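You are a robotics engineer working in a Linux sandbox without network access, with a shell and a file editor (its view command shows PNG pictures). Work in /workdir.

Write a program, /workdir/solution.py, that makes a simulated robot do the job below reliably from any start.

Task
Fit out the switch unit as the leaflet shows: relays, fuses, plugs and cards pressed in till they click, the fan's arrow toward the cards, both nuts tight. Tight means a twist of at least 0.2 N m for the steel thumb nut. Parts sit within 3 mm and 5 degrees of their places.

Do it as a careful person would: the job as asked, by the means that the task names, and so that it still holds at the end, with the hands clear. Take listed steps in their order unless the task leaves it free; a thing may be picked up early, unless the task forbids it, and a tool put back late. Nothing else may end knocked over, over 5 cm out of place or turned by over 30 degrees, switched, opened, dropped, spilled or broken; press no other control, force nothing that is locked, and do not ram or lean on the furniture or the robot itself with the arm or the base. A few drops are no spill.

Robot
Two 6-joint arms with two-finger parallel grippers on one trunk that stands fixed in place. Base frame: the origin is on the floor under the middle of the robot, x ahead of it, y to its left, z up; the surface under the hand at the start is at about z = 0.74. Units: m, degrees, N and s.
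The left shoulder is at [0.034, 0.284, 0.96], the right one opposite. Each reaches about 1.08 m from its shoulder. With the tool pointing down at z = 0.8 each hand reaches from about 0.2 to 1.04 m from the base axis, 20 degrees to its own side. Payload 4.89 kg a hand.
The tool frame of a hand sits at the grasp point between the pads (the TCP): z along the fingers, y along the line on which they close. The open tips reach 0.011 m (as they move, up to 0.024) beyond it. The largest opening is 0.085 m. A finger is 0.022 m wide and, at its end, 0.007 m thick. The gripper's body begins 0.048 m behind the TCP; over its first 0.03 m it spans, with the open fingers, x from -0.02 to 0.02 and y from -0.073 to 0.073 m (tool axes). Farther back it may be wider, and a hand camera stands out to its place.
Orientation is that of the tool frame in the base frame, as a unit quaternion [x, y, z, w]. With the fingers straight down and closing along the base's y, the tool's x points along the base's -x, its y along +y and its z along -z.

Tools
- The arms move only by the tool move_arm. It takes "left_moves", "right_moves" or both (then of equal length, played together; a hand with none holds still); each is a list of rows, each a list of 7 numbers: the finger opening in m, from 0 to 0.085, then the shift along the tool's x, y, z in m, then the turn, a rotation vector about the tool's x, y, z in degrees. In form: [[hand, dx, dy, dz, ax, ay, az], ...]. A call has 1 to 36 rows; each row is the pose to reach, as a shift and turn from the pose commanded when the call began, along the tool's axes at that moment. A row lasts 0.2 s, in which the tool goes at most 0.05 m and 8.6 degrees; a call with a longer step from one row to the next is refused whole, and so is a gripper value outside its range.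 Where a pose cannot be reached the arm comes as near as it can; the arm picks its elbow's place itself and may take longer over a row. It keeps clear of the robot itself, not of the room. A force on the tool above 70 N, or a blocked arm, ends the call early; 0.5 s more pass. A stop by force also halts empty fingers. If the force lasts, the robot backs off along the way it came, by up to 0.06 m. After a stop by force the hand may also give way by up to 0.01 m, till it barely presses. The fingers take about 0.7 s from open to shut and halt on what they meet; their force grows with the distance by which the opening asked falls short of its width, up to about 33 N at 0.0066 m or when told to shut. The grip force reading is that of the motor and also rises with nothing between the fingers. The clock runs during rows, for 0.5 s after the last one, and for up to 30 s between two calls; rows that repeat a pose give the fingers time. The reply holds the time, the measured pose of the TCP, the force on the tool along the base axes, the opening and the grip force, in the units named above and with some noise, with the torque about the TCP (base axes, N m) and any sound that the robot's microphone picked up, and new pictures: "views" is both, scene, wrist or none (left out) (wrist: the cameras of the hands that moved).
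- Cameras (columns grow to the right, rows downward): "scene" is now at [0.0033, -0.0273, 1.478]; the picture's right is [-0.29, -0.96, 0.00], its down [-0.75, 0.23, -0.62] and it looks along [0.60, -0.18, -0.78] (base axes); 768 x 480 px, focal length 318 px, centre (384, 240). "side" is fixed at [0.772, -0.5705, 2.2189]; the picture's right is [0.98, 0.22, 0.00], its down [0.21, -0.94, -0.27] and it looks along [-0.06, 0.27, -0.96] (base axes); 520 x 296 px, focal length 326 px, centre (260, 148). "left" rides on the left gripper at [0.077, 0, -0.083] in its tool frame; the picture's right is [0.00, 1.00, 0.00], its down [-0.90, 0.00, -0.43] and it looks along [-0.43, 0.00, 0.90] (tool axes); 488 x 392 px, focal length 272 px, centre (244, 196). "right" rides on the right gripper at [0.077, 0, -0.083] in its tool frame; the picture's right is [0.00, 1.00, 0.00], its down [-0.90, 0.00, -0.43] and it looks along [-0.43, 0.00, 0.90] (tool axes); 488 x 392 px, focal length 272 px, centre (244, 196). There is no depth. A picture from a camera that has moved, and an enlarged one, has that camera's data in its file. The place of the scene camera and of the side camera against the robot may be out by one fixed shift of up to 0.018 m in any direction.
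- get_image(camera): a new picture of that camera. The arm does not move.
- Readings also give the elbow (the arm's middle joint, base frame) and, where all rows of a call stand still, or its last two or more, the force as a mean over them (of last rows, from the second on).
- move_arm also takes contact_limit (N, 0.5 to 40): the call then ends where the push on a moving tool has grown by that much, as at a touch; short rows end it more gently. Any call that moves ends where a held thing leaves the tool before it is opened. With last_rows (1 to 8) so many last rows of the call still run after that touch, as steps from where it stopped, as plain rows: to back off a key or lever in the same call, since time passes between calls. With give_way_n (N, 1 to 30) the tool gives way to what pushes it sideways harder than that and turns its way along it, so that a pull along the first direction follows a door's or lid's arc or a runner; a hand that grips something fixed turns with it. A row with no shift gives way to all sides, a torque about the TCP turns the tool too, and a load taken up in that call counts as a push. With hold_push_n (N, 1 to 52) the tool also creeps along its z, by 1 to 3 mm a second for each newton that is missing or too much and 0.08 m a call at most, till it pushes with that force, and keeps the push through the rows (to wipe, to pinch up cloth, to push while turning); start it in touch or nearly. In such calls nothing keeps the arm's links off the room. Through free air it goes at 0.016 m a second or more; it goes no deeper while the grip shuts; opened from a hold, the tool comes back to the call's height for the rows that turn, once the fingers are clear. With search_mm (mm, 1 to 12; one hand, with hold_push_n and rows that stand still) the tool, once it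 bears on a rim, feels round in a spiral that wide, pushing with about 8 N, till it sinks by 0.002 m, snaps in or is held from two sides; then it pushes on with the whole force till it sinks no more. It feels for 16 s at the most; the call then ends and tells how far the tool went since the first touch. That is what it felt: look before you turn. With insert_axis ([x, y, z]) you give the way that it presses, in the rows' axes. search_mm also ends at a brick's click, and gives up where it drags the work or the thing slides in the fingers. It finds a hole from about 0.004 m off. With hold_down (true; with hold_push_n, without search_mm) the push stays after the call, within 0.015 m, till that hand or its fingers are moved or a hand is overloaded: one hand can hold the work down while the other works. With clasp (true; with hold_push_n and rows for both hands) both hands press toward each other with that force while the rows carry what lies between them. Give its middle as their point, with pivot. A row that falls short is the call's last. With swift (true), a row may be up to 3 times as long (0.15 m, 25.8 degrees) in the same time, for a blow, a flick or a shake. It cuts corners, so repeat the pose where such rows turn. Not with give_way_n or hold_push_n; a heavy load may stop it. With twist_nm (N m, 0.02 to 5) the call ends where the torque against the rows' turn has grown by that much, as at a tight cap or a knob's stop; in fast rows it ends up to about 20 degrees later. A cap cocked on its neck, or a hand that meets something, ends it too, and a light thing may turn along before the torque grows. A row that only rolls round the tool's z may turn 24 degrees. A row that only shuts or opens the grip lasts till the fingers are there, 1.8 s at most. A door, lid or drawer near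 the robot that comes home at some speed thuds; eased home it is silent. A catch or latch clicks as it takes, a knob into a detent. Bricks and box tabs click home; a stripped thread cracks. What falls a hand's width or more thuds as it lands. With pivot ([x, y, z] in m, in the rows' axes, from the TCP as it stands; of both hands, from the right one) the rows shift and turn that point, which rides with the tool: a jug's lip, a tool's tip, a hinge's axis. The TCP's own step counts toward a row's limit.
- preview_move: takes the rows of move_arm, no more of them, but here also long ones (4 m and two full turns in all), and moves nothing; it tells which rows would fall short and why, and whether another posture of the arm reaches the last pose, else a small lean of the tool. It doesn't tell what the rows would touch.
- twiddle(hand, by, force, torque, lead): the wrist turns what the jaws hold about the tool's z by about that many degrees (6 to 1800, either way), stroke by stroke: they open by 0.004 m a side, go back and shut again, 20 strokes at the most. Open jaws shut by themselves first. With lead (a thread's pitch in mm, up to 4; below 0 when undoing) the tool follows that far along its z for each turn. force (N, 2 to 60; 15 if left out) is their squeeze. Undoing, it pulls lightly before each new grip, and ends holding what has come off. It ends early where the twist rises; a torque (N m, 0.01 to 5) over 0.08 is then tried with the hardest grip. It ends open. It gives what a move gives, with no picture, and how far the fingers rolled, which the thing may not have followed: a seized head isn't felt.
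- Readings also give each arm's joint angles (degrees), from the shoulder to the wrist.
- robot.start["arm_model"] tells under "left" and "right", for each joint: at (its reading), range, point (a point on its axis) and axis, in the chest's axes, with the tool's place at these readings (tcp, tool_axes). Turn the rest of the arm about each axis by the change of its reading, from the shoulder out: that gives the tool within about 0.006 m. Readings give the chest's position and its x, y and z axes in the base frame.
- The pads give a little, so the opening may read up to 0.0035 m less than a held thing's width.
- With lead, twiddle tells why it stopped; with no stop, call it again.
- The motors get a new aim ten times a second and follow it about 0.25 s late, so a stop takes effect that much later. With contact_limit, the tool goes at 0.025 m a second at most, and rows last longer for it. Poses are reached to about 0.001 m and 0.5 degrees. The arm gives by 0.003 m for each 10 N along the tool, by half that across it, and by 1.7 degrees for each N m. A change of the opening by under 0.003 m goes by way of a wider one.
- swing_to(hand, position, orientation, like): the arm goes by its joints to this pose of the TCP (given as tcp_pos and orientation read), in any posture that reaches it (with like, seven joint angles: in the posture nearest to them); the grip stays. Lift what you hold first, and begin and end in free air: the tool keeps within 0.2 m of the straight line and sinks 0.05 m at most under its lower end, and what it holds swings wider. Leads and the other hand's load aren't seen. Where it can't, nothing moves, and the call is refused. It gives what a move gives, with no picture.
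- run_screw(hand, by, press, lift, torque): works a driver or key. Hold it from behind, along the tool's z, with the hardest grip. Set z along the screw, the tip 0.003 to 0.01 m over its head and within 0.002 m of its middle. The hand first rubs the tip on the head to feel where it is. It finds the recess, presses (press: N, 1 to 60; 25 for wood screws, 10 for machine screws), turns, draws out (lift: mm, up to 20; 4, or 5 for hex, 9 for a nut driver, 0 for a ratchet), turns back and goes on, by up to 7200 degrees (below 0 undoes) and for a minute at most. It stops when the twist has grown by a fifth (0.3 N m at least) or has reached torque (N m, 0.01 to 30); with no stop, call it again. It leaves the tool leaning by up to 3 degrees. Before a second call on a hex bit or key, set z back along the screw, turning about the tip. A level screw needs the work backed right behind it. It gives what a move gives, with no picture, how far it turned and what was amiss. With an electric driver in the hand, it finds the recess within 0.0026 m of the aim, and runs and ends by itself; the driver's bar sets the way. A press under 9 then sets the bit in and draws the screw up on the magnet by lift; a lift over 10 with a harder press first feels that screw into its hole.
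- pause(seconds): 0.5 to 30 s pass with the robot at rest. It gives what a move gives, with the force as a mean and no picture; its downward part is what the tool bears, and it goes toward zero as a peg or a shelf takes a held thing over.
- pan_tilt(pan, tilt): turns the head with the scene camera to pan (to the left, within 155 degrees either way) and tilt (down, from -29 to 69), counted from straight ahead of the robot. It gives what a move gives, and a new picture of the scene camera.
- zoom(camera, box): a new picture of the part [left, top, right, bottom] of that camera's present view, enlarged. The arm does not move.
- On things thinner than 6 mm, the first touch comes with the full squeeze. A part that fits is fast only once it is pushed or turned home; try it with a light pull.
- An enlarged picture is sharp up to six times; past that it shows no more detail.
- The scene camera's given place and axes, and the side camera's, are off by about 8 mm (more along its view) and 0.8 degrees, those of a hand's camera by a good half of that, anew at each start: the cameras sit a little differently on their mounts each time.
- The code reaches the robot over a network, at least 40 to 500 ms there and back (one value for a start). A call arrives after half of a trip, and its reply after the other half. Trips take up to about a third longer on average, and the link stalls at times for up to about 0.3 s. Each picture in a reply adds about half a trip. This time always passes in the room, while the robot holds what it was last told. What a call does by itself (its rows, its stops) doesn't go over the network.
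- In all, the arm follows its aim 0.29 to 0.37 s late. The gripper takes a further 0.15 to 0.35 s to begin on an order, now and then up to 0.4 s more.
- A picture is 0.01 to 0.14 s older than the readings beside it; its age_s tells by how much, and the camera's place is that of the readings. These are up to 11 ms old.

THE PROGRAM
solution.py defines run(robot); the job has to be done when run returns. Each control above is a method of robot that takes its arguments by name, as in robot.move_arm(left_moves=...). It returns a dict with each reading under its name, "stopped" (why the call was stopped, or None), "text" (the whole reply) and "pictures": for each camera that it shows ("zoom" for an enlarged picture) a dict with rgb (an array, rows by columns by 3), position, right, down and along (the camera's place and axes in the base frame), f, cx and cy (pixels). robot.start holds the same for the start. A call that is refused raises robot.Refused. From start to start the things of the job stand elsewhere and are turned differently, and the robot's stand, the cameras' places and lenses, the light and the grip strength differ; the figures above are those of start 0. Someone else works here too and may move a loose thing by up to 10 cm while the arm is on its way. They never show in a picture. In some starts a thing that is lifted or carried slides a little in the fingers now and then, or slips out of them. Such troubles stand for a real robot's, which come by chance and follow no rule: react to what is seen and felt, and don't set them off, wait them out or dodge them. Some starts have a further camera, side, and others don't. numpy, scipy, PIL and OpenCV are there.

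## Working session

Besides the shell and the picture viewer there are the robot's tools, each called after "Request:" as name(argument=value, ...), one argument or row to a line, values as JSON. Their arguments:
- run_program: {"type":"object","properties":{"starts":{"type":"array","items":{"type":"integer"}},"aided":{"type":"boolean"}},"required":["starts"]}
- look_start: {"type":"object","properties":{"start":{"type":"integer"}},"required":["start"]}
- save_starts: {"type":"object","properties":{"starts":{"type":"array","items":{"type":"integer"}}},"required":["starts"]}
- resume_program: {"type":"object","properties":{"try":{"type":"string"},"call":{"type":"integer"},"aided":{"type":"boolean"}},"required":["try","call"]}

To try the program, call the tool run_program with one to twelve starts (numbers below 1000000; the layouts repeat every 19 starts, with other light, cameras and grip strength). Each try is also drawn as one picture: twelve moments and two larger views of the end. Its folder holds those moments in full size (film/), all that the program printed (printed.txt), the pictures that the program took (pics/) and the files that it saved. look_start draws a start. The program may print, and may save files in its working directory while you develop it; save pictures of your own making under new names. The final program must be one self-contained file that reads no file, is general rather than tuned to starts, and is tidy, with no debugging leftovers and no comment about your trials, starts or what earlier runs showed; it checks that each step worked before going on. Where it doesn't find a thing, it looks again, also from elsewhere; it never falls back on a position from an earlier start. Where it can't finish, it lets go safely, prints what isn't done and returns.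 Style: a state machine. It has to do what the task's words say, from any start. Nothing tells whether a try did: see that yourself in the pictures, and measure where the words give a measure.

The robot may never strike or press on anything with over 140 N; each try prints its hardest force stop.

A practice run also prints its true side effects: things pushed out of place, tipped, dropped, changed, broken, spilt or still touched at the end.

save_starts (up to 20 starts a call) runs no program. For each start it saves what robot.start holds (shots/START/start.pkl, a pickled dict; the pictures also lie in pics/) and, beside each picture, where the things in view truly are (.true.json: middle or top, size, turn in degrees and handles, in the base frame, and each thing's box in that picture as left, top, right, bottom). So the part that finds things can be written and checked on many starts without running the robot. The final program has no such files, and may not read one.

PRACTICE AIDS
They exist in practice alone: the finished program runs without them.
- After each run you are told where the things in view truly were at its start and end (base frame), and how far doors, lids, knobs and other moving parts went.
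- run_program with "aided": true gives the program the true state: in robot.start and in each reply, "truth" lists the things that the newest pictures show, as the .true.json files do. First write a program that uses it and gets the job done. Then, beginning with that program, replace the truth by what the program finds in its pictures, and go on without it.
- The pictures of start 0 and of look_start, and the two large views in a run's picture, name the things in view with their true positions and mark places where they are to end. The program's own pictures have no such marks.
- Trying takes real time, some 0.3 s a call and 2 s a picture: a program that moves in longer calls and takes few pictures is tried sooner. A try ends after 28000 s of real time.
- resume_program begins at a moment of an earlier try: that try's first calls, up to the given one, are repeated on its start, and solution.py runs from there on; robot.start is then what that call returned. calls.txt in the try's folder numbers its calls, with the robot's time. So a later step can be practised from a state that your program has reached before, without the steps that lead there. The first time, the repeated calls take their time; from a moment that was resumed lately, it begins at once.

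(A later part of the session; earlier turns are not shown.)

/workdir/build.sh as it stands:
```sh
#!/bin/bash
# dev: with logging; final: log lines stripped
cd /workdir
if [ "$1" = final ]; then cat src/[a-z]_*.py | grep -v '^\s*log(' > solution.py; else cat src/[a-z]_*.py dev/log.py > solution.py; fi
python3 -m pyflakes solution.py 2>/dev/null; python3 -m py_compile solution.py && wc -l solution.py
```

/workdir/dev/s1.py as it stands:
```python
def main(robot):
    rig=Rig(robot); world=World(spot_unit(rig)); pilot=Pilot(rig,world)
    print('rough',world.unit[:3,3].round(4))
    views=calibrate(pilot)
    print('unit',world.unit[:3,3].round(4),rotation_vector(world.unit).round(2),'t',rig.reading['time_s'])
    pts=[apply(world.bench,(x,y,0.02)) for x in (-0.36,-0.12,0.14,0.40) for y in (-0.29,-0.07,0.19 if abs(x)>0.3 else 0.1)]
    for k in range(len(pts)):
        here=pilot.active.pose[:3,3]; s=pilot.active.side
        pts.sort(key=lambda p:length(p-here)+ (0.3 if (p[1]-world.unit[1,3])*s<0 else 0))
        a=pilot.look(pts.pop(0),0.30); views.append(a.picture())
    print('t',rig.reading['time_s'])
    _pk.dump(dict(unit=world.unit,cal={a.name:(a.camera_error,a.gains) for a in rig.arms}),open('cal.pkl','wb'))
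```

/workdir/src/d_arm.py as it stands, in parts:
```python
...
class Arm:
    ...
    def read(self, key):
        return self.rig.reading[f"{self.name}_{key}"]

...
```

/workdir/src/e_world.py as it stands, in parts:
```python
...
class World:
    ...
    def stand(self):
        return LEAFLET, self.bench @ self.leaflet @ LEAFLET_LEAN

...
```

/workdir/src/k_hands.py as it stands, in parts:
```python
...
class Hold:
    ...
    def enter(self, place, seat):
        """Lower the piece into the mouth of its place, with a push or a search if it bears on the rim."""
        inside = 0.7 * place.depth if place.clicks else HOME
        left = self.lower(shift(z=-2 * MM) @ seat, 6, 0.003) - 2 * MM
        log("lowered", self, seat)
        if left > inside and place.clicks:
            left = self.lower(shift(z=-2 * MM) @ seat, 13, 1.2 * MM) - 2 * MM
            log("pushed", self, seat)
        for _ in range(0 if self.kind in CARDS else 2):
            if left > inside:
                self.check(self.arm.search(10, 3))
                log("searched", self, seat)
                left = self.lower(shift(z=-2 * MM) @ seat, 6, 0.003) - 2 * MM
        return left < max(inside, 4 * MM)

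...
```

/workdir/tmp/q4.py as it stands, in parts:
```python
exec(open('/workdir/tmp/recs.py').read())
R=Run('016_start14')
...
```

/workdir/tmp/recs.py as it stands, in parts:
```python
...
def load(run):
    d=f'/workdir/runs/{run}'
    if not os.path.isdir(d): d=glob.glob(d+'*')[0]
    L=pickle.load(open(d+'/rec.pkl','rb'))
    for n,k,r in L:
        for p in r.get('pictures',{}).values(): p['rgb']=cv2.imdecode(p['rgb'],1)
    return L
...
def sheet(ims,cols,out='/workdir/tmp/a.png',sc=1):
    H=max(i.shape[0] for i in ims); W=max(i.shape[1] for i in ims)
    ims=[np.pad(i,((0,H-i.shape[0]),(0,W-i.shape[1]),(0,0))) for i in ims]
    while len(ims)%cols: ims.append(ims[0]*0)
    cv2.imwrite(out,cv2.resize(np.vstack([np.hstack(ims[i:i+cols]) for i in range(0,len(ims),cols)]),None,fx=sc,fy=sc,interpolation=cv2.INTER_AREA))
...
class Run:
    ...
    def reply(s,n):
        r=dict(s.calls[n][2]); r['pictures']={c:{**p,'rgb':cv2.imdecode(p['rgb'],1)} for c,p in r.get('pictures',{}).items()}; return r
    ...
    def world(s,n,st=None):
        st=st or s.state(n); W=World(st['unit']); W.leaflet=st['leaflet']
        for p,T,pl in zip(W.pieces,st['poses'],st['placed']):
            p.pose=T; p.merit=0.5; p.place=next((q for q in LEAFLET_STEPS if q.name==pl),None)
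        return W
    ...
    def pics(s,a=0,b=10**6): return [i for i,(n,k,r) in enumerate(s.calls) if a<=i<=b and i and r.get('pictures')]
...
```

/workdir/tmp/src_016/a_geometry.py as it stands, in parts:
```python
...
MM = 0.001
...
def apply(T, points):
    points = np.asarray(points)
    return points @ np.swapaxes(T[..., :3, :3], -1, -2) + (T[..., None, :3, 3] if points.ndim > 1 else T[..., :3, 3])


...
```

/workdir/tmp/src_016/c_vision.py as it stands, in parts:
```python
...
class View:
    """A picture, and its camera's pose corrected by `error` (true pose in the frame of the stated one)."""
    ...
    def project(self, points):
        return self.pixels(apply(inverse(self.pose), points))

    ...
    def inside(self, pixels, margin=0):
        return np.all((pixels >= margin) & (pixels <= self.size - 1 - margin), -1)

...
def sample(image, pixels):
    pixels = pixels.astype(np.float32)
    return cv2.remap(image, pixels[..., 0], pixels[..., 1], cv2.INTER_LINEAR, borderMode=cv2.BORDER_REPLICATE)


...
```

Request:
run_program(
  starts=[9,37,50,57,15,5,49,39],
  aided=true,
)

```text
start 9: the program ran to its end; ended at 480 s after 244 calls; force stops 0; side effects: none; picture: runs/017_start9/film.png
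truly, at the start (base frame, m): black fan cassette middle [0.463, -0.358, 0.77], turned -54.0 degrees; grey air filter middle [0.76, -0.41, 0.774], turned -90.0 degrees; blue retaining bar middle [0.589, -0.44, 0.745], turned -6.0 degrees; orange relay middle [0.873, 0.206, 0.763], turned -22.0 degrees; blue relay middle [0.944, 0.292, 0.763], turned 116.0 degrees; orange relay middle [0.863, 0.428, 0.763], turned -176.0 degrees; blue relay middle [0.594, 0.115, 0.763], turned -99.0 degrees; orange blade fuse middle [0.487, 0.276, 0.744], turned -1.0 degrees; red blade fuse middle [0.449, 0.111, 0.744], turned 64.0 degrees; yellow blade fuse middle [0.876, 0.291, 0.744], turned -161.0 degrees; blue blade fuse middle [0.748, 0.201, 0.744], turned -169.0 degrees; long link plug middle [0.541, 0.07, 0.758], turned 130.0 degrees; short link plug middle [0.556, 0.392, 0.758], turned 55.0 degrees; medium link plug middle [0.579, 0.452, 0.758], turned 155.0 degrees; red plug-in card middle [0.76, -0.337, 0.789], turned -90.0 degrees; white plug-in card middle [0.76, -0.374, 0.789], turned -90.0 degrees
truly, at the end (base frame, m): black fan cassette middle [0.463, -0.358, 0.77], turned -54.0 degrees; grey air filter middle [0.748, -0.146, 0.802], turned 90.0 degrees; blue retaining bar middle [0.589, -0.44, 0.745], turned -6.0 degrees; orange relay middle [0.647, 0.154, 0.799], turned -90.0 degrees; blue relay middle [0.944, 0.292, 0.763], turned 116.0 degrees; orange relay middle [0.863, 0.428, 0.763], turned -176.0 degrees; blue relay middle [0.594, 0.115, 0.763], turned -99.0 degrees; orange blade fuse middle [0.647, 0.003, 0.79], turned 90.0 degrees; red blade fuse middle [0.449, 0.111, 0.744], turned 64.0 degrees; yellow blade fuse middle [0.876, 0.291, 0.744],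 turned -161.0 degrees; blue blade fuse middle [0.748, 0.201, 0.744], turned -169.0 degrees; long link plug middle [0.647, -0.104, 0.792], turned 90.0 degrees; short link plug middle [0.647, -0.133, 0.792], turned -90.0 degrees; medium link plug middle [0.647, -0.162, 0.792], turned 90.0 degrees; red plug-in card middle [0.76, -0.337, 0.789], turned -90.0 degrees; white plug-in card middle [0.76, -0.374, 0.789], turned -90.0 degrees
the unit is fitted out

start 37: the program ran to its end; ended at 602 s after 295 calls; force stops 0; side effects: none; picture: runs/017_start37/film.png
truly, at the start (base frame, m): black fan cassette middle [0.466, -0.16, 0.77], turned 128.0 degrees; grey air filter middle [0.664, -0.6, 0.774], turned -94.0 degrees; blue retaining bar middle [0.419, -0.371, 0.745], turned -89.0 degrees; orange relay middle [0.786, 0.012, 0.763], turned -64.0 degrees; blue relay middle [0.451, 0.003, 0.763], turned -154.0 degrees; orange relay middle [0.819, 0.194, 0.763], turned -175.0 degrees; blue relay middle [0.821, 0.281, 0.763], turned 44.0 degrees; orange blade fuse middle [0.518, -0.053, 0.744], turned 99.0 degrees; red blade fuse middle [0.466, 0.08, 0.744], turned 165.0 degrees; yellow blade fuse middle [0.734, 0.051, 0.744], turned -1.0 degrees; blue blade fuse middle [0.434, -0.065, 0.744], turned -25.0 degrees; long link plug middle [0.791, 0.063, 0.758], turned -130.0 degrees; short link plug middle [0.618, 0.049, 0.758], turned -28.0 degrees; medium link plug middle [0.706, 0.065, 0.749], turned 172.0 degrees; red plug-in card middle [0.668, -0.527, 0.789], turned -94.0 degrees; white plug-in card middle [0.666, -0.564, 0.789], turned -94.0 degrees
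truly, at the end (base frame, m): black fan cassette middle [0.466, -0.16, 0.77], turned 128.0 degrees; grey air filter middle [0.698, -0.296, 0.802], turned 90.0 degrees; blue retaining bar middle [0.419, -0.371, 0.745], turned -89.0 degrees; orange relay middle [0.597, 0.004, 0.799], turned -90.0 degrees; blue relay middle [0.451, 0.003, 0.763], turned -154.0 degrees; orange relay middle [0.819, 0.194, 0.763], turned -175.0 degrees; blue relay middle [0.821, 0.281, 0.763], turned 44.0 degrees; orange blade fuse middle [0.597, -0.147, 0.79], turned 90.0 degrees; red blade fuse middle [0.466, 0.08, 0.744], turned 165.0 degrees; yellow blade fuse middle [0.734, 0.051, 0.744], turned -1.0 degrees; blue blade fuse middle [0.434, -0.065, 0.744], turned -25.0 degrees; long link plug middle [0.597, -0.255, 0.794], turned -90.0 degrees; short link plug middle [0.597, -0.283, 0.792], turned 90.0 degrees; medium link plug middle [0.597, -0.312, 0.792], turned -90.0 degrees; red plug-in card middle [0.668, -0.527, 0.789], turned -94.0 degrees; white plug-in card middle [0.666, -0.564, 0.789], turned -94.0 degrees
plug X2: the fingers have missed the short plug
the unit is fitted out

start 50: the program ran to its end; ended at 465 s after 258 calls; force stops 0; side effects: none; picture: runs/017_start50/film.png
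truly, at the start (base frame, m): black fan cassette middle [0.652, -0.215, 0.77], turned -15.0 degrees; grey air filter middle [0.724, -0.438, 0.774], turned -86.0 degrees; blue retaining bar middle [0.557, -0.486, 0.745], turned 68.0 degrees; orange relay middle [0.455, 0.38, 0.763], turned 39.0 degrees; blue relay middle [0.466, 0.155, 0.763], turned -158.0 degrees; orange relay middle [0.871, 0.204, 0.763], turned 161.0 degrees; blue relay middle [0.823, 0.19, 0.763], turned 123.0 degrees; orange blade fuse middle [0.5, 0.091, 0.744], turned 171.0 degrees; red blade fuse middle [0.527, 0.301, 0.744], turned -166.0 degrees; yellow blade fuse middle [0.702, 0.205, 0.747], turned -81.0 degrees; blue blade fuse middle [0.61, 0.357, 0.744], turned 106.0 degrees; long link plug middle [0.597, 0.014, 0.758], turned -167.0 degrees; short link plug middle [0.554, 0.098, 0.758], turned 168.0 degrees; medium link plug middle [0.946, 0.345, 0.758], turned -159.0 degrees; red plug-in card middle [0.719, -0.365, 0.789], turned -86.0 degrees; white plug-in card middle [0.721, -0.401, 0.789], turned -86.0 degrees
truly, at the end (base frame, m): black fan cassette middle [0.652, -0.215, 0.77], turned -15.0 degrees; grey air filter middle [0.748, -0.146, 0.802], turned 90.0 degrees; blue retaining bar middle [0.557, -0.486, 0.745], turned 68.0 degrees; orange relay middle [0.455, 0.38, 0.763], turned 39.0 degrees; blue relay middle [0.466, 0.155, 0.763], turned -158.0 degrees; orange relay middle [0.647, 0.154, 0.799], turned -90.0 degrees; blue relay middle [0.823, 0.19, 0.763], turned 123.0 degrees; orange blade fuse middle [0.647, 0.003, 0.79], turned 90.0 degrees; red blade fuse middle [0.527, 0.301, 0.744], turned -166.0 degrees; yellow blade fuse middle [0.702, 0.205, 0.747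], turned -81.0 degrees; blue blade fuse middle [0.61, 0.357, 0.744], turned 106.0 degrees; long link plug middle [0.647, -0.104, 0.793], turned -90.0 degrees; short link plug middle [0.647, -0.133, 0.792], turned -90.0 degrees; medium link plug middle [0.647, -0.162, 0.792], turned 90.0 degrees; red plug-in card middle [0.719, -0.365, 0.789], turned -86.0 degrees; white plug-in card middle [0.721, -0.402, 0.789], turned -86.0 degrees
the unit is fitted out

start 57: the program ran to its end; ended at 455 s after 248 calls; force stops 0; side effects: none; picture: runs/017_start57/film.png
truly, at the start (base frame, m): black fan cassette middle [0.568, -0.233, 0.77], turned 25.0 degrees; grey air filter middle [0.661, -0.529, 0.774], turned -111.0 degrees; blue retaining bar middle [0.586, -0.647, 0.745], turned 37.0 degrees; orange relay middle [0.863, 0.017, 0.763], turned -25.0 degrees; blue relay middle [0.698, 0.311, 0.751], turned -95.0 degrees; orange relay middle [0.915, 0.175, 0.763], turned -118.0 degrees; blue relay middle [0.83, 0.218, 0.763], turned -147.0 degrees; orange blade fuse middle [0.985, 0.095, 0.744], turned 27.0 degrees; red blade fuse middle [0.551, -0.024, 0.744], turned -29.0 degrees; yellow blade fuse middle [0.567, 0.288, 0.744], turned 164.0 degrees; blue blade fuse middle [0.702, 0.054, 0.748], turned -84.0 degrees; long link plug middle [0.468, 0.199, 0.758], turned 13.0 degrees; short link plug middle [0.777, 0.044, 0.758], turned -61.0 degrees; medium link plug middle [0.563, 0.047, 0.758], turned -5.0 degrees; red plug-in card middle [0.687, -0.461, 0.789], turned -111.0 degrees; white plug-in card middle [0.674, -0.495, 0.789], turned -111.0 degrees
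truly, at the end (base frame, m): black fan cassette middle [0.568, -0.233, 0.77], turned 25.0 degrees; grey air filter middle [0.749, -0.296, 0.802], turned 90.0 degrees; blue retaining bar middle [0.586, -0.647, 0.745], turned 37.0 degrees; orange relay middle [0.647, 0.004, 0.798], turned -90.0 degrees; blue relay middle [0.698, 0.311, 0.751], turned -95.0 degrees; orange relay middle [0.915, 0.175, 0.763], turned -118.0 degrees; blue relay middle [0.83, 0.218, 0.763], turned -147.0 degrees; orange blade fuse middle [0.647, -0.147, 0.79], turned 90.0 degrees; red blade fuse middle [0.551, -0.024, 0.744], turned -29.0 degrees; yellow blade fuse middle [0.567, 0.288, 0.744], turned 164.0 degrees; blue blade fuse middle [0.702, 0.054, 0.748], turned -84.0 degrees; long link plug middle [0.647, -0.254, 0.792], turned -90.0 degrees; short link plug middle [0.647, -0.283, 0.793], turned 90.0 degrees; medium link plug middle [0.647, -0.312, 0.792], turned -90.0 degrees; red plug-in card middle [0.687, -0.461, 0.789], turned -111.0 degrees; white plug-in card middle [0.674, -0.495, 0.789], turned -111.0 degrees
the unit is fitted out

start 15: the program ran to its end; ended at 463 s after 257 calls; force stops 0; side effects: none; picture: runs/017_start15/film.png
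truly, at the start (base frame, m): black fan cassette middle [0.618, -0.442, 0.77], turned 153.0 degrees; grey air filter middle [0.76, -0.358, 0.774], turned -81.0 degrees; blue retaining bar middle [0.505, -0.201, 0.745], turned 82.0 degrees; orange relay middle [0.858, 0.482, 0.763], turned 128.0 degrees; blue relay middle [0.545, 0.392, 0.763], turned -80.0 degrees; orange relay middle [0.906, 0.402, 0.763], turned -116.0 degrees; blue relay middle [0.902, 0.26, 0.763], turned 38.0 degrees; orange blade fuse middle [0.873, 0.343, 0.744], turned -139.0 degrees; red blade fuse middle [0.559, 0.32, 0.744], turned 159.0 degrees; yellow blade fuse middle [0.635, 0.256, 0.744], turned 81.0 degrees; blue blade fuse middle [0.525, 0.184, 0.744], turned -165.0 degrees; long link plug middle [0.54, 0.494, 0.758], turned 44.0 degrees; short link plug middle [0.837, 0.172, 0.758], turned 66.0 degrees; medium link plug middle [0.886, 0.209, 0.758], turned -175.0 degrees; red plug-in card middle [0.749, -0.286, 0.789], turned -81.0 degrees; white plug-in card middle [0.754, -0.322, 0.789], turned -81.0 degrees
truly, at the end (base frame, m): black fan cassette middle [0.618, -0.442, 0.77], turned 153.0 degrees; grey air filter middle [0.748, -0.096, 0.802], turned 90.0 degrees; blue retaining bar middle [0.505, -0.201, 0.745], turned 82.0 degrees; orange relay middle [0.858, 0.482, 0.763], turned 128.0 degrees; blue relay middle [0.545, 0.392, 0.763], turned -80.0 degrees; orange relay middle [0.647, 0.204, 0.799], turned -90.0 degrees; blue relay middle [0.902, 0.26, 0.763], turned 38.0 degrees; orange blade fuse middle [0.647, 0.053, 0.79], turned 90.0 degrees; red blade fuse middle [0.559, 0.32, 0.744], turned 159.0 degrees; yellow blade fuse middle [0.635, 0.256, 0.744],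 turned 81.0 degrees; blue blade fuse middle [0.525, 0.184, 0.744], turned -165.0 degrees; long link plug middle [0.647, -0.054, 0.792], turned 90.0 degrees; short link plug middle [0.647, -0.083, 0.792], turned 90.0 degrees; medium link plug middle [0.647, -0.112, 0.793], turned 90.0 degrees; red plug-in card middle [0.749, -0.286, 0.789], turned -81.0 degrees; white plug-in card middle [0.754, -0.322, 0.789], turned -81.0 degrees
the unit is fitted out

start 5: the program ran to its end; ended at 448 s after 225 calls; force stops 0; side effects: none; picture: runs/017_start5/film.png
truly, at the start (base frame, m): black fan cassette middle [0.533, -0.298, 0.77], turned -18.0 degrees; grey air filter middle [0.716, -0.336, 0.774], turned -84.0 degrees; blue retaining bar middle [0.593, -0.29, 0.745], turned -81.0 degrees; orange relay middle [0.535, 0.354, 0.763], turned 39.0 degrees; blue relay middle [0.478, 0.152, 0.763], turned -109.0 degrees; orange relay middle [0.503, 0.508, 0.763], turned -156.0 degrees; blue relay middle [0.488, 0.209, 0.763], turned -55.0 degrees; orange blade fuse middle [0.504, 0.064, 0.744], turned -131.0 degrees; red blade fuse middle [0.6, 0.265, 0.744], turned -20.0 degrees; yellow blade fuse middle [0.465, 0.358, 0.744], turned -45.0 degrees; blue blade fuse middle [0.725, 0.252, 0.744], turned 51.0 degrees; long link plug middle [0.833, 0.497, 0.758], turned -97.0 degrees; short link plug middle [0.487, 0.271, 0.758], turned -174.0 degrees; medium link plug middle [0.859, 0.427, 0.758], turned -10.0 degrees; red plug-in card middle [0.709, -0.263, 0.789], turned -84.0 degrees; white plug-in card middle [0.712, -0.3, 0.789], turned -84.0 degrees
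truly, at the end (base frame, m): black fan cassette middle [0.533, -0.298, 0.77], turned -18.0 degrees; grey air filter middle [0.698, -0.096, 0.802], turned 90.0 degrees; blue retaining bar middle [0.593, -0.29, 0.745], turned -81.0 degrees; orange relay middle [0.597, 0.204, 0.799], turned -90.0 degrees; blue relay middle [0.478, 0.152, 0.763], turned -109.0 degrees; orange relay middle [0.503, 0.508, 0.763], turned -156.0 degrees; blue relay middle [0.488, 0.209, 0.763], turned -55.0 degrees; orange blade fuse middle [0.597, 0.053, 0.79], turned 90.0 degrees; red blade fuse middle [0.6, 0.265, 0.744], turned -20.0 degrees; yellow blade fuse middle [0.465, 0.358, 0.744], turned -45.0 degrees; blue blade fuse middle [0.725, 0.252, 0.744], turned 51.0 degrees; long link plug middle [0.597, -0.054, 0.792], turned -90.0 degrees; short link plug middle [0.597, -0.083, 0.792], turned 90.0 degrees; medium link plug middle [0.597, -0.112, 0.792], turned -90.0 degrees; red plug-in card middle [0.709, -0.263, 0.789], turned -84.0 degrees; white plug-in card middle [0.712, -0.3, 0.789], turned -84.0 degrees
the unit is fitted out

start 49: the program ran to its end; ended at 464 s after 267 calls; force stops 0; side effects: none; picture: runs/017_start49/film.png
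truly, at the start (base frame, m): black fan cassette middle [0.473, -0.107, 0.77], turned 58.0 degrees; grey air filter middle [0.711, -0.369, 0.774], turned -97.0 degrees; blue retaining bar middle [0.438, -0.427, 0.745], turned -11.0 degrees; orange relay middle [0.849, 0.239, 0.763], turned -143.0 degrees; blue relay middle [0.468, 0.264, 0.763], turned -163.0 degrees; orange relay middle [0.581, 0.448, 0.763], turned -116.0 degrees; blue relay middle [0.446, 0.207, 0.763], turned -56.0 degrees; orange blade fuse middle [0.478, 0.016, 0.744], turned 40.0 degrees; red blade fuse middle [0.669, 0.203, 0.747], turned -149.0 degrees; yellow blade fuse middle [0.843, 0.337, 0.744], turned -112.0 degrees; blue blade fuse middle [0.582, 0.202, 0.744], turned -18.0 degrees; long link plug middle [0.878, 0.155, 0.758], turned 52.0 degrees; short link plug middle [0.418, 0.07, 0.758], turned 10.0 degrees; medium link plug middle [0.451, 0.359, 0.758], turned -166.0 degrees; red plug-in card middle [0.72, -0.296, 0.789], turned -97.0 degrees; white plug-in card middle [0.716, -0.333, 0.789], turned -97.0 degrees
truly, at the end (base frame, m): black fan cassette middle [0.473, -0.107, 0.77], turned 58.0 degrees; grey air filter middle [0.698, -0.146, 0.802], turned 90.0 degrees; blue retaining bar middle [0.438, -0.427, 0.745], turned -11.0 degrees; orange relay middle [0.597, 0.154, 0.799], turned -90.0 degrees; blue relay middle [0.468, 0.264, 0.763], turned -163.0 degrees; orange relay middle [0.581, 0.448, 0.763], turned -116.0 degrees; blue relay middle [0.446, 0.207, 0.763], turned -56.0 degrees; orange blade fuse middle [0.597, 0.003, 0.79], turned 90.0 degrees; red blade fuse middle [0.669, 0.203, 0.747], turned -149.0 degrees; yellow blade fuse middle [0.843, 0.337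, 0.744], turned -112.0 degrees; blue blade fuse middle [0.582, 0.202, 0.744], turned -18.0 degrees; long link plug middle [0.597, -0.104, 0.792], turned 90.0 degrees; short link plug middle [0.597, -0.133, 0.792], turned -90.0 degrees; medium link plug middle [0.597, -0.163, 0.793], turned 89.0 degrees; red plug-in card middle [0.72, -0.296, 0.789], turned -97.0 degrees; white plug-in card middle [0.716, -0.333, 0.789], turned -97.0 degrees
the unit is fitted out

start 39: the program ran to its end; ended at 386 s after 216 calls; force stops 0; side effects: none; picture: runs/017_start39/film.png
truly, at the start (base frame, m): black fan cassette middle [0.465, 0.067, 0.77], turned -35.0 degrees; grey air filter middle [0.75, -0.194, 0.774], turned -93.0 degrees; blue retaining bar middle [0.637, -0.077, 0.745], turned -93.0 degrees; orange relay middle [0.436, 0.484, 0.763], turned -141.0 degrees; blue relay middle [0.879, 0.556, 0.763], turned 27.0 degrees; orange relay middle [0.535, 0.57, 0.763], turned -81.0 degrees; blue relay middle [0.559, 0.203, 0.763], turned 47.0 degrees; orange blade fuse middle [0.54, 0.649, 0.744], turned 74.0 degrees; yellow blade fuse middle [0.572, 0.344, 0.744], turned 63.0 degrees; blue blade fuse middle [0.705, 0.689, 0.744], turned 4.0 degrees; long link plug middle [0.788, 0.457, 0.758], turned 131.0 degrees; short link plug middle [0.873, 0.509, 0.758], turned 153.0 degrees; medium link plug middle [0.577, 0.464, 0.758], turned 101.0 degrees; red plug-in card middle [0.754, -0.121, 0.789], turned -93.0 degrees; white plug-in card middle [0.752, -0.158, 0.789], turned -93.0 degrees; yellow plug-in card middle [0.758, -0.047, 0.789], turned -93.0 degrees
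truly, at the end (base frame, m): black fan cassette middle [0.465, 0.067, 0.77], turned -35.0 degrees; grey air filter middle [0.748, 0.104, 0.802], turned -90.0 degrees; blue retaining bar middle [0.637, -0.077, 0.745], turned -93.0 degrees; orange relay middle [0.436, 0.484, 0.763], turned -141.0 degrees; blue relay middle [0.879, 0.556, 0.763], turned 27.0 degrees; orange relay middle [0.647, 0.404, 0.799], turned -90.0 degrees; blue relay middle [0.559, 0.203, 0.763], turned 47.0 degrees; orange blade fuse middle [0.647, 0.253, 0.79], turned 90.0 degrees; yellow blade fuse middle [0.572, 0.344, 0.744], turned 63.0 degrees; blue blade fuse middle [0.705, 0.689, 0.744], turned 4.0 degrees; long link plug middle [0.647, 0.146, 0.792], turned 90.0 degrees; short link plug middle [0.647, 0.117, 0.792], turned 90.0 degrees; medium link plug middle [0.647, 0.088, 0.792], turned -90.0 degrees; red plug-in card middle [0.754, -0.121, 0.789], turned -93.0 degrees; white plug-in card middle [0.752, -0.158, 0.789], turned -93.0 degrees; yellow plug-in card middle [0.758, -0.047, 0.789], turned -93.0 degrees
the unit is fitted out
```

```bash
cd /workdir; python3 tmp/s1.py 017 plug,relay,fuse,filter | cut -c1-150 | sed 's/ E(/ (/; s/relay //; s/fuse //; s/plug //'; grep -h "seen card rack" runs/017*/log.txt | cut -c1-80; grep -B6 -A3 SETBACK runs/017_start37/log.txt | cut -c1-130
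```

```text
== plug
15  X1 l @146 (-0.0 0.1 -0.1) t0/2 lo8 PU8 se5 * pr0 >n2 a0.7 t0
15  X2 s @190 (-0.7 -0.1 -0.2) t1/2 lo5 * pr0 >n2 a0.8 t0
15  X3 m @217 (-0.4 -0.5 0.5) t0/2 lo5 * pr-0 >n2 a1.2 t1
37  X1 l @144 (-0.8 -0.3 -0.9) t0/2 lo7 PU6 se4 * pr1 >n3 a2.7 t3
37  X2 s @212 (-0.1 -0.4 -1.7) t0/2 lo5 * pr0 >n2 a1.9 t0
37  X3 m @256 (0.1 0.0 -1.6) t0/2 lo6 * pr-1 >n2 a2.4 t1
39  X1 l @126 (-0.1 0.8 0.2) t0/2 lo6 * pr0 >n2 a0.7 t0
39  X2 s @152 (-0.3 0.2 -0.1) t0/1 lo6 * pr-0 >n2 a0.8 t0
39  X3 m @177 (-0.2 0.0 0.0) t2/2 lo5 * pr-0 >n2 a1.4 t0
49  X1 l @147 (-0.2 -0.2 -0.3) t0/1 lo7 PU6 * pr0 >n2 a0.5 t0
49  X2 s @174 (-0.7 -0.3 0.7) t0/2 lo5 * pr-0 >n2 a1.7 t0
49  X3 m @200 (2.2 -0.0 -2.8) t0/2 lo10 PU8 se7 * se4 pr4 >n3 a2.5 t3 P >n3 a2.3 t2 P >n3 a2.5 t2
5   X1 l @131 (0.8 -0.1 -0.3) t0/1 lo7 PU6 se4 * pr-0 >n2 a2.2 t1
5   X2 s @160 (-0.4 -0.7 -0.6) t1/1 lo5 * pr-0 >n2 a0.9 t0
5   X3 m @185 (0.0 -0.9 0.1) t1/2 lo6 * pr-0 >n2 a0.3 t0
50  X1 l @147 (-0.4 -0.2 -0.2) t1/2 lo9 PU5 * pr0 >n2 a1.4 t1
50  X2 s @174 (-0.5 0.3 0.2) t0/2 lo5 * pr0 >n2 a1.8 t1
50  X3 m @201 (0.6 -0.8 -0.5) t1/2 lo7 PU5 * pr0 >n2 a0.2 t0
57  X1 l @144 (-0.1 0.1 -0.4) t0/1 lo6 * pr-1 >n2 a0.5 t0
57  X2 s @171 (1.1 -0.2 -2.0) t2/2 lo6 * pr-2 >n3 a3.8 t3 P >n2 a1.6 t2
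57  X3 m @208 (-0.8 0.6 -0.1) t1/1 lo6 PU4 * pr-0 >n2 a0.7 t0
9   X1 l @124 (-0.2 -0.6 -0.2) t0/0 lo7 PU6 se6 * pr0 >n3 a1.0 t0 P >n3 a0.2 t0
9   X2 s @165 (-0.1 0.2 0.7) t0/1 lo5 * pr-0 >n3 a0.7 t1 P >n2 a0.7 t0
9   X3 m @202 (0.1 -0.3 0.7) t1/1 lo7 PU5 * pr-0 >n3 a0.3 t0
== relay
15  K1  @79 (0.3 -0.5 -0.1) t0/1 lo5 * pr-0 >n2 a0.5 t0
37  K1  @71 (-0.0 0.1 -0.9) t1/0 lo7 PU6 se5 * pr-1 >n2 a1.6 t1
39  K1  @74 (-0.7 0.4 -0.4) t0/0 lo6 * pr0 >n2 a0.3 t0
49  K1  @77 (-0.6 -0.3 0.9) t0/1 lo6 * pr-0 >n3 a0.6 t1
5   K1  @78 (-0.4 -0.6 -0.3) t0/0 lo8 PU3 * pr-0 >n2 a0.6 t1
50  K1  @77 (0.0 -0.5 0.4) t0/1 lo8 PU4 * pr-0 >n2 a0.1 t0
57  K1  @76 (0.2 0.2 -1.3) t1/0 lo8 PU6 * pr-0 >n2 a0.3 t0
9   K1  @76 (-0.2 0.3 1.2) t0/1 lo6 * pr-0 >n2 a0.4 t0
== fuse
15  F1 o @121 (-0.8 -0.3 -0.3) t1/2 lo5 * pr-0 >n2 a1.5 t1
37  F1 o @116 (-0.3 -0.3 -1.2) t0/2 lo10 PU1 * pr-7 >n2 a2.3 t0
39  F1 o @100 (-0.2 -0.4 0.7) t1/1 lo5 * pr-1 >n2 a0.8 t1
49  F1 o @119 (0.4 0.5 0.0) t2/2 lo9 PU5 * pr1 >n2 a1.5 t1
5   F1 o @105 (-0.1 -0.6 -0.5) t0/2 lo5 * pr-2 >n2 a1.2 t0
50  F1 o @121 (0.6 0.7 0.2) t1/2 lo6 * pr-0 >n2 a0.8 t0
57  F1 o @118 (1.0 0.5 -2.8) t1/1 lo7 * pr-4 >n2 a1.7 t0
9   F1 o @102 (0.1 0.4 0.5) t0/1 lo5 * pr-0 >n2 a0.1 t1
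== filter
[230]   seen card rack p0.96 q0.42 off 0 at [334.3 43.9 13.0] E?
[268]   seen card rack p0.92 q0.44 off 0 at [379.9 13.9 13.0] E?
[240]   seen card rack p0.90 q0.48 off 0 at [294.7 65.6 13.0] E?
[215]   seen card rack p0.98 q0.50 off 0 at [366.1 14.5 13.0] E?
[231]   seen card rack p0.94 q0.68 off 0 at [363.1 14.3 13.0] E?
[221]   seen card rack p0.91 q0.66 off 0 at [309.6 -18.6 13.0] E?
[218]   seen card rack p0.88 q0.50 off 0 at [335.1 55.3 13.0] E?
[157]   standing n3 [-0.6 -0.8 0.9] a2.7 q0.55 E[-0.0 0.8 -0.6] tilt 0/3 yaw -90/-90
[157] INSPECT plug X2 short plug t=337.5 cpu=53 mem=312
[161]   seen short plug p0.57 q0.50 off 0 at [-199.5 -37.6  11.3] E[-0.5 -0.4 1.7] tilt 0/0 yaw 152/-28
[161]   plan short plug 3.7 right lean 0 w 14+9 skew 0 
[164]   hover q0.46 p0.40 d[0.0 0.3 0.0]
[168]   gripped w 4.2 F[-1.0, 0.1, 5.6] held-plan [-0.2 0.0 0.9]
[168] SETBACK the fingers have missed the short plug
[168] RECOVER plug X2 short plug t=362.3 cpu=56 mem=312
[178]   shown card rack 0 0.0
[178]   shown blue relay 0 0.0
```

```bash
cd /workdir && sed -i 's/inside = 0.7 \* place.depth/inside = 0.8 * place.depth/' src/k_hands.py && export OMP_NUM_THREADS=1 OPENBLAS_NUM_THREADS=1; cat > tmp/q6.py <<'E'
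exec(open('/workdir/tmp/recs.py').read())
ims={}
for run in sorted(os.listdir('/workdir/runs')):
    if run[:3] not in ('013','014','015','016','017') or not os.path.exists(f'/workdir/runs/{run}/rec.pks'): continue
    lay=int(run.split('start')[1])%19
    if lay in ims: continue
    R=Run(run); W=R.world(60); T=W.stand[1]
    x,z=np.meshgrid(np.linspace(-218,218,380),np.linspace(305,0,266)); P=apply(T,np.stack([x,0*x-2,z],-1)*MM)
    best=None
    for n in [0]+R.pics(1,8):
        r=R.reply(n)['pictures']; p=r.get('zoom',r.get('scene'))
        if p is None or (n and R.calls[n][1].get('camera','scene')!='scene'): continue
        v=View(p); u=v.project(P); s=v.inside(u).mean()*v.f**0.2
        if best is None or s>best[0]: best=s,sample(v.rgb,u)[:,:,::-1].copy()
    cv2.putText(best[1],str(lay),(4,16),0,0.6,(0,0,255),2); ims[lay]=best[1]
print(sorted(ims)); sheet([ims[k] for k in sorted(ims)],5,sc=0.85)
E
python3 tmp/q6.py; ls pics tmp/*.png | head -30
```

```text
[0, 1, 2, 3, 4, 5, 6, 7, 8, 9, 10, 11, 12, 13, 14, 15, 16, 17, 18]
tmp/a.png
tmp/b.png
tmp/c19.png
tmp/c20.png
tmp/c22.png
tmp/c23.png
tmp/c24.png
tmp/c26.png
tmp/c28.png
tmp/c31.png
tmp/c33.png
tmp/sc0.png
tmp/sc12.png
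tmp/sc18.png
tmp/sc6.png

pics:
```

View /workdir/tmp/a.png

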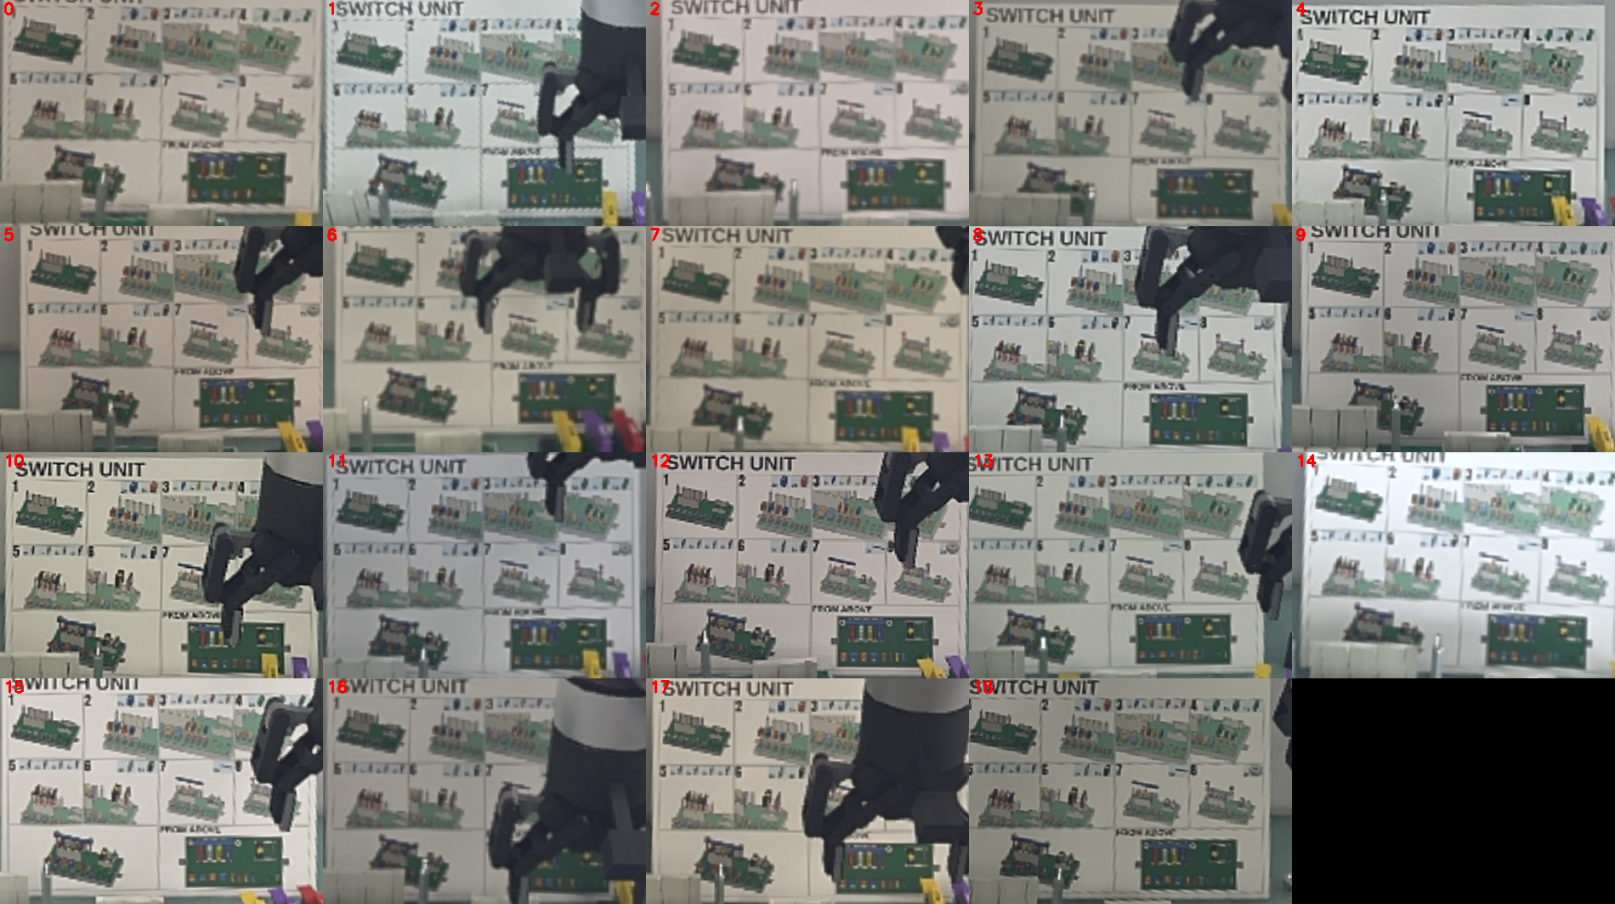

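```bash
cd /workdir && ./build.sh
```

```text
2373 solution.py
```

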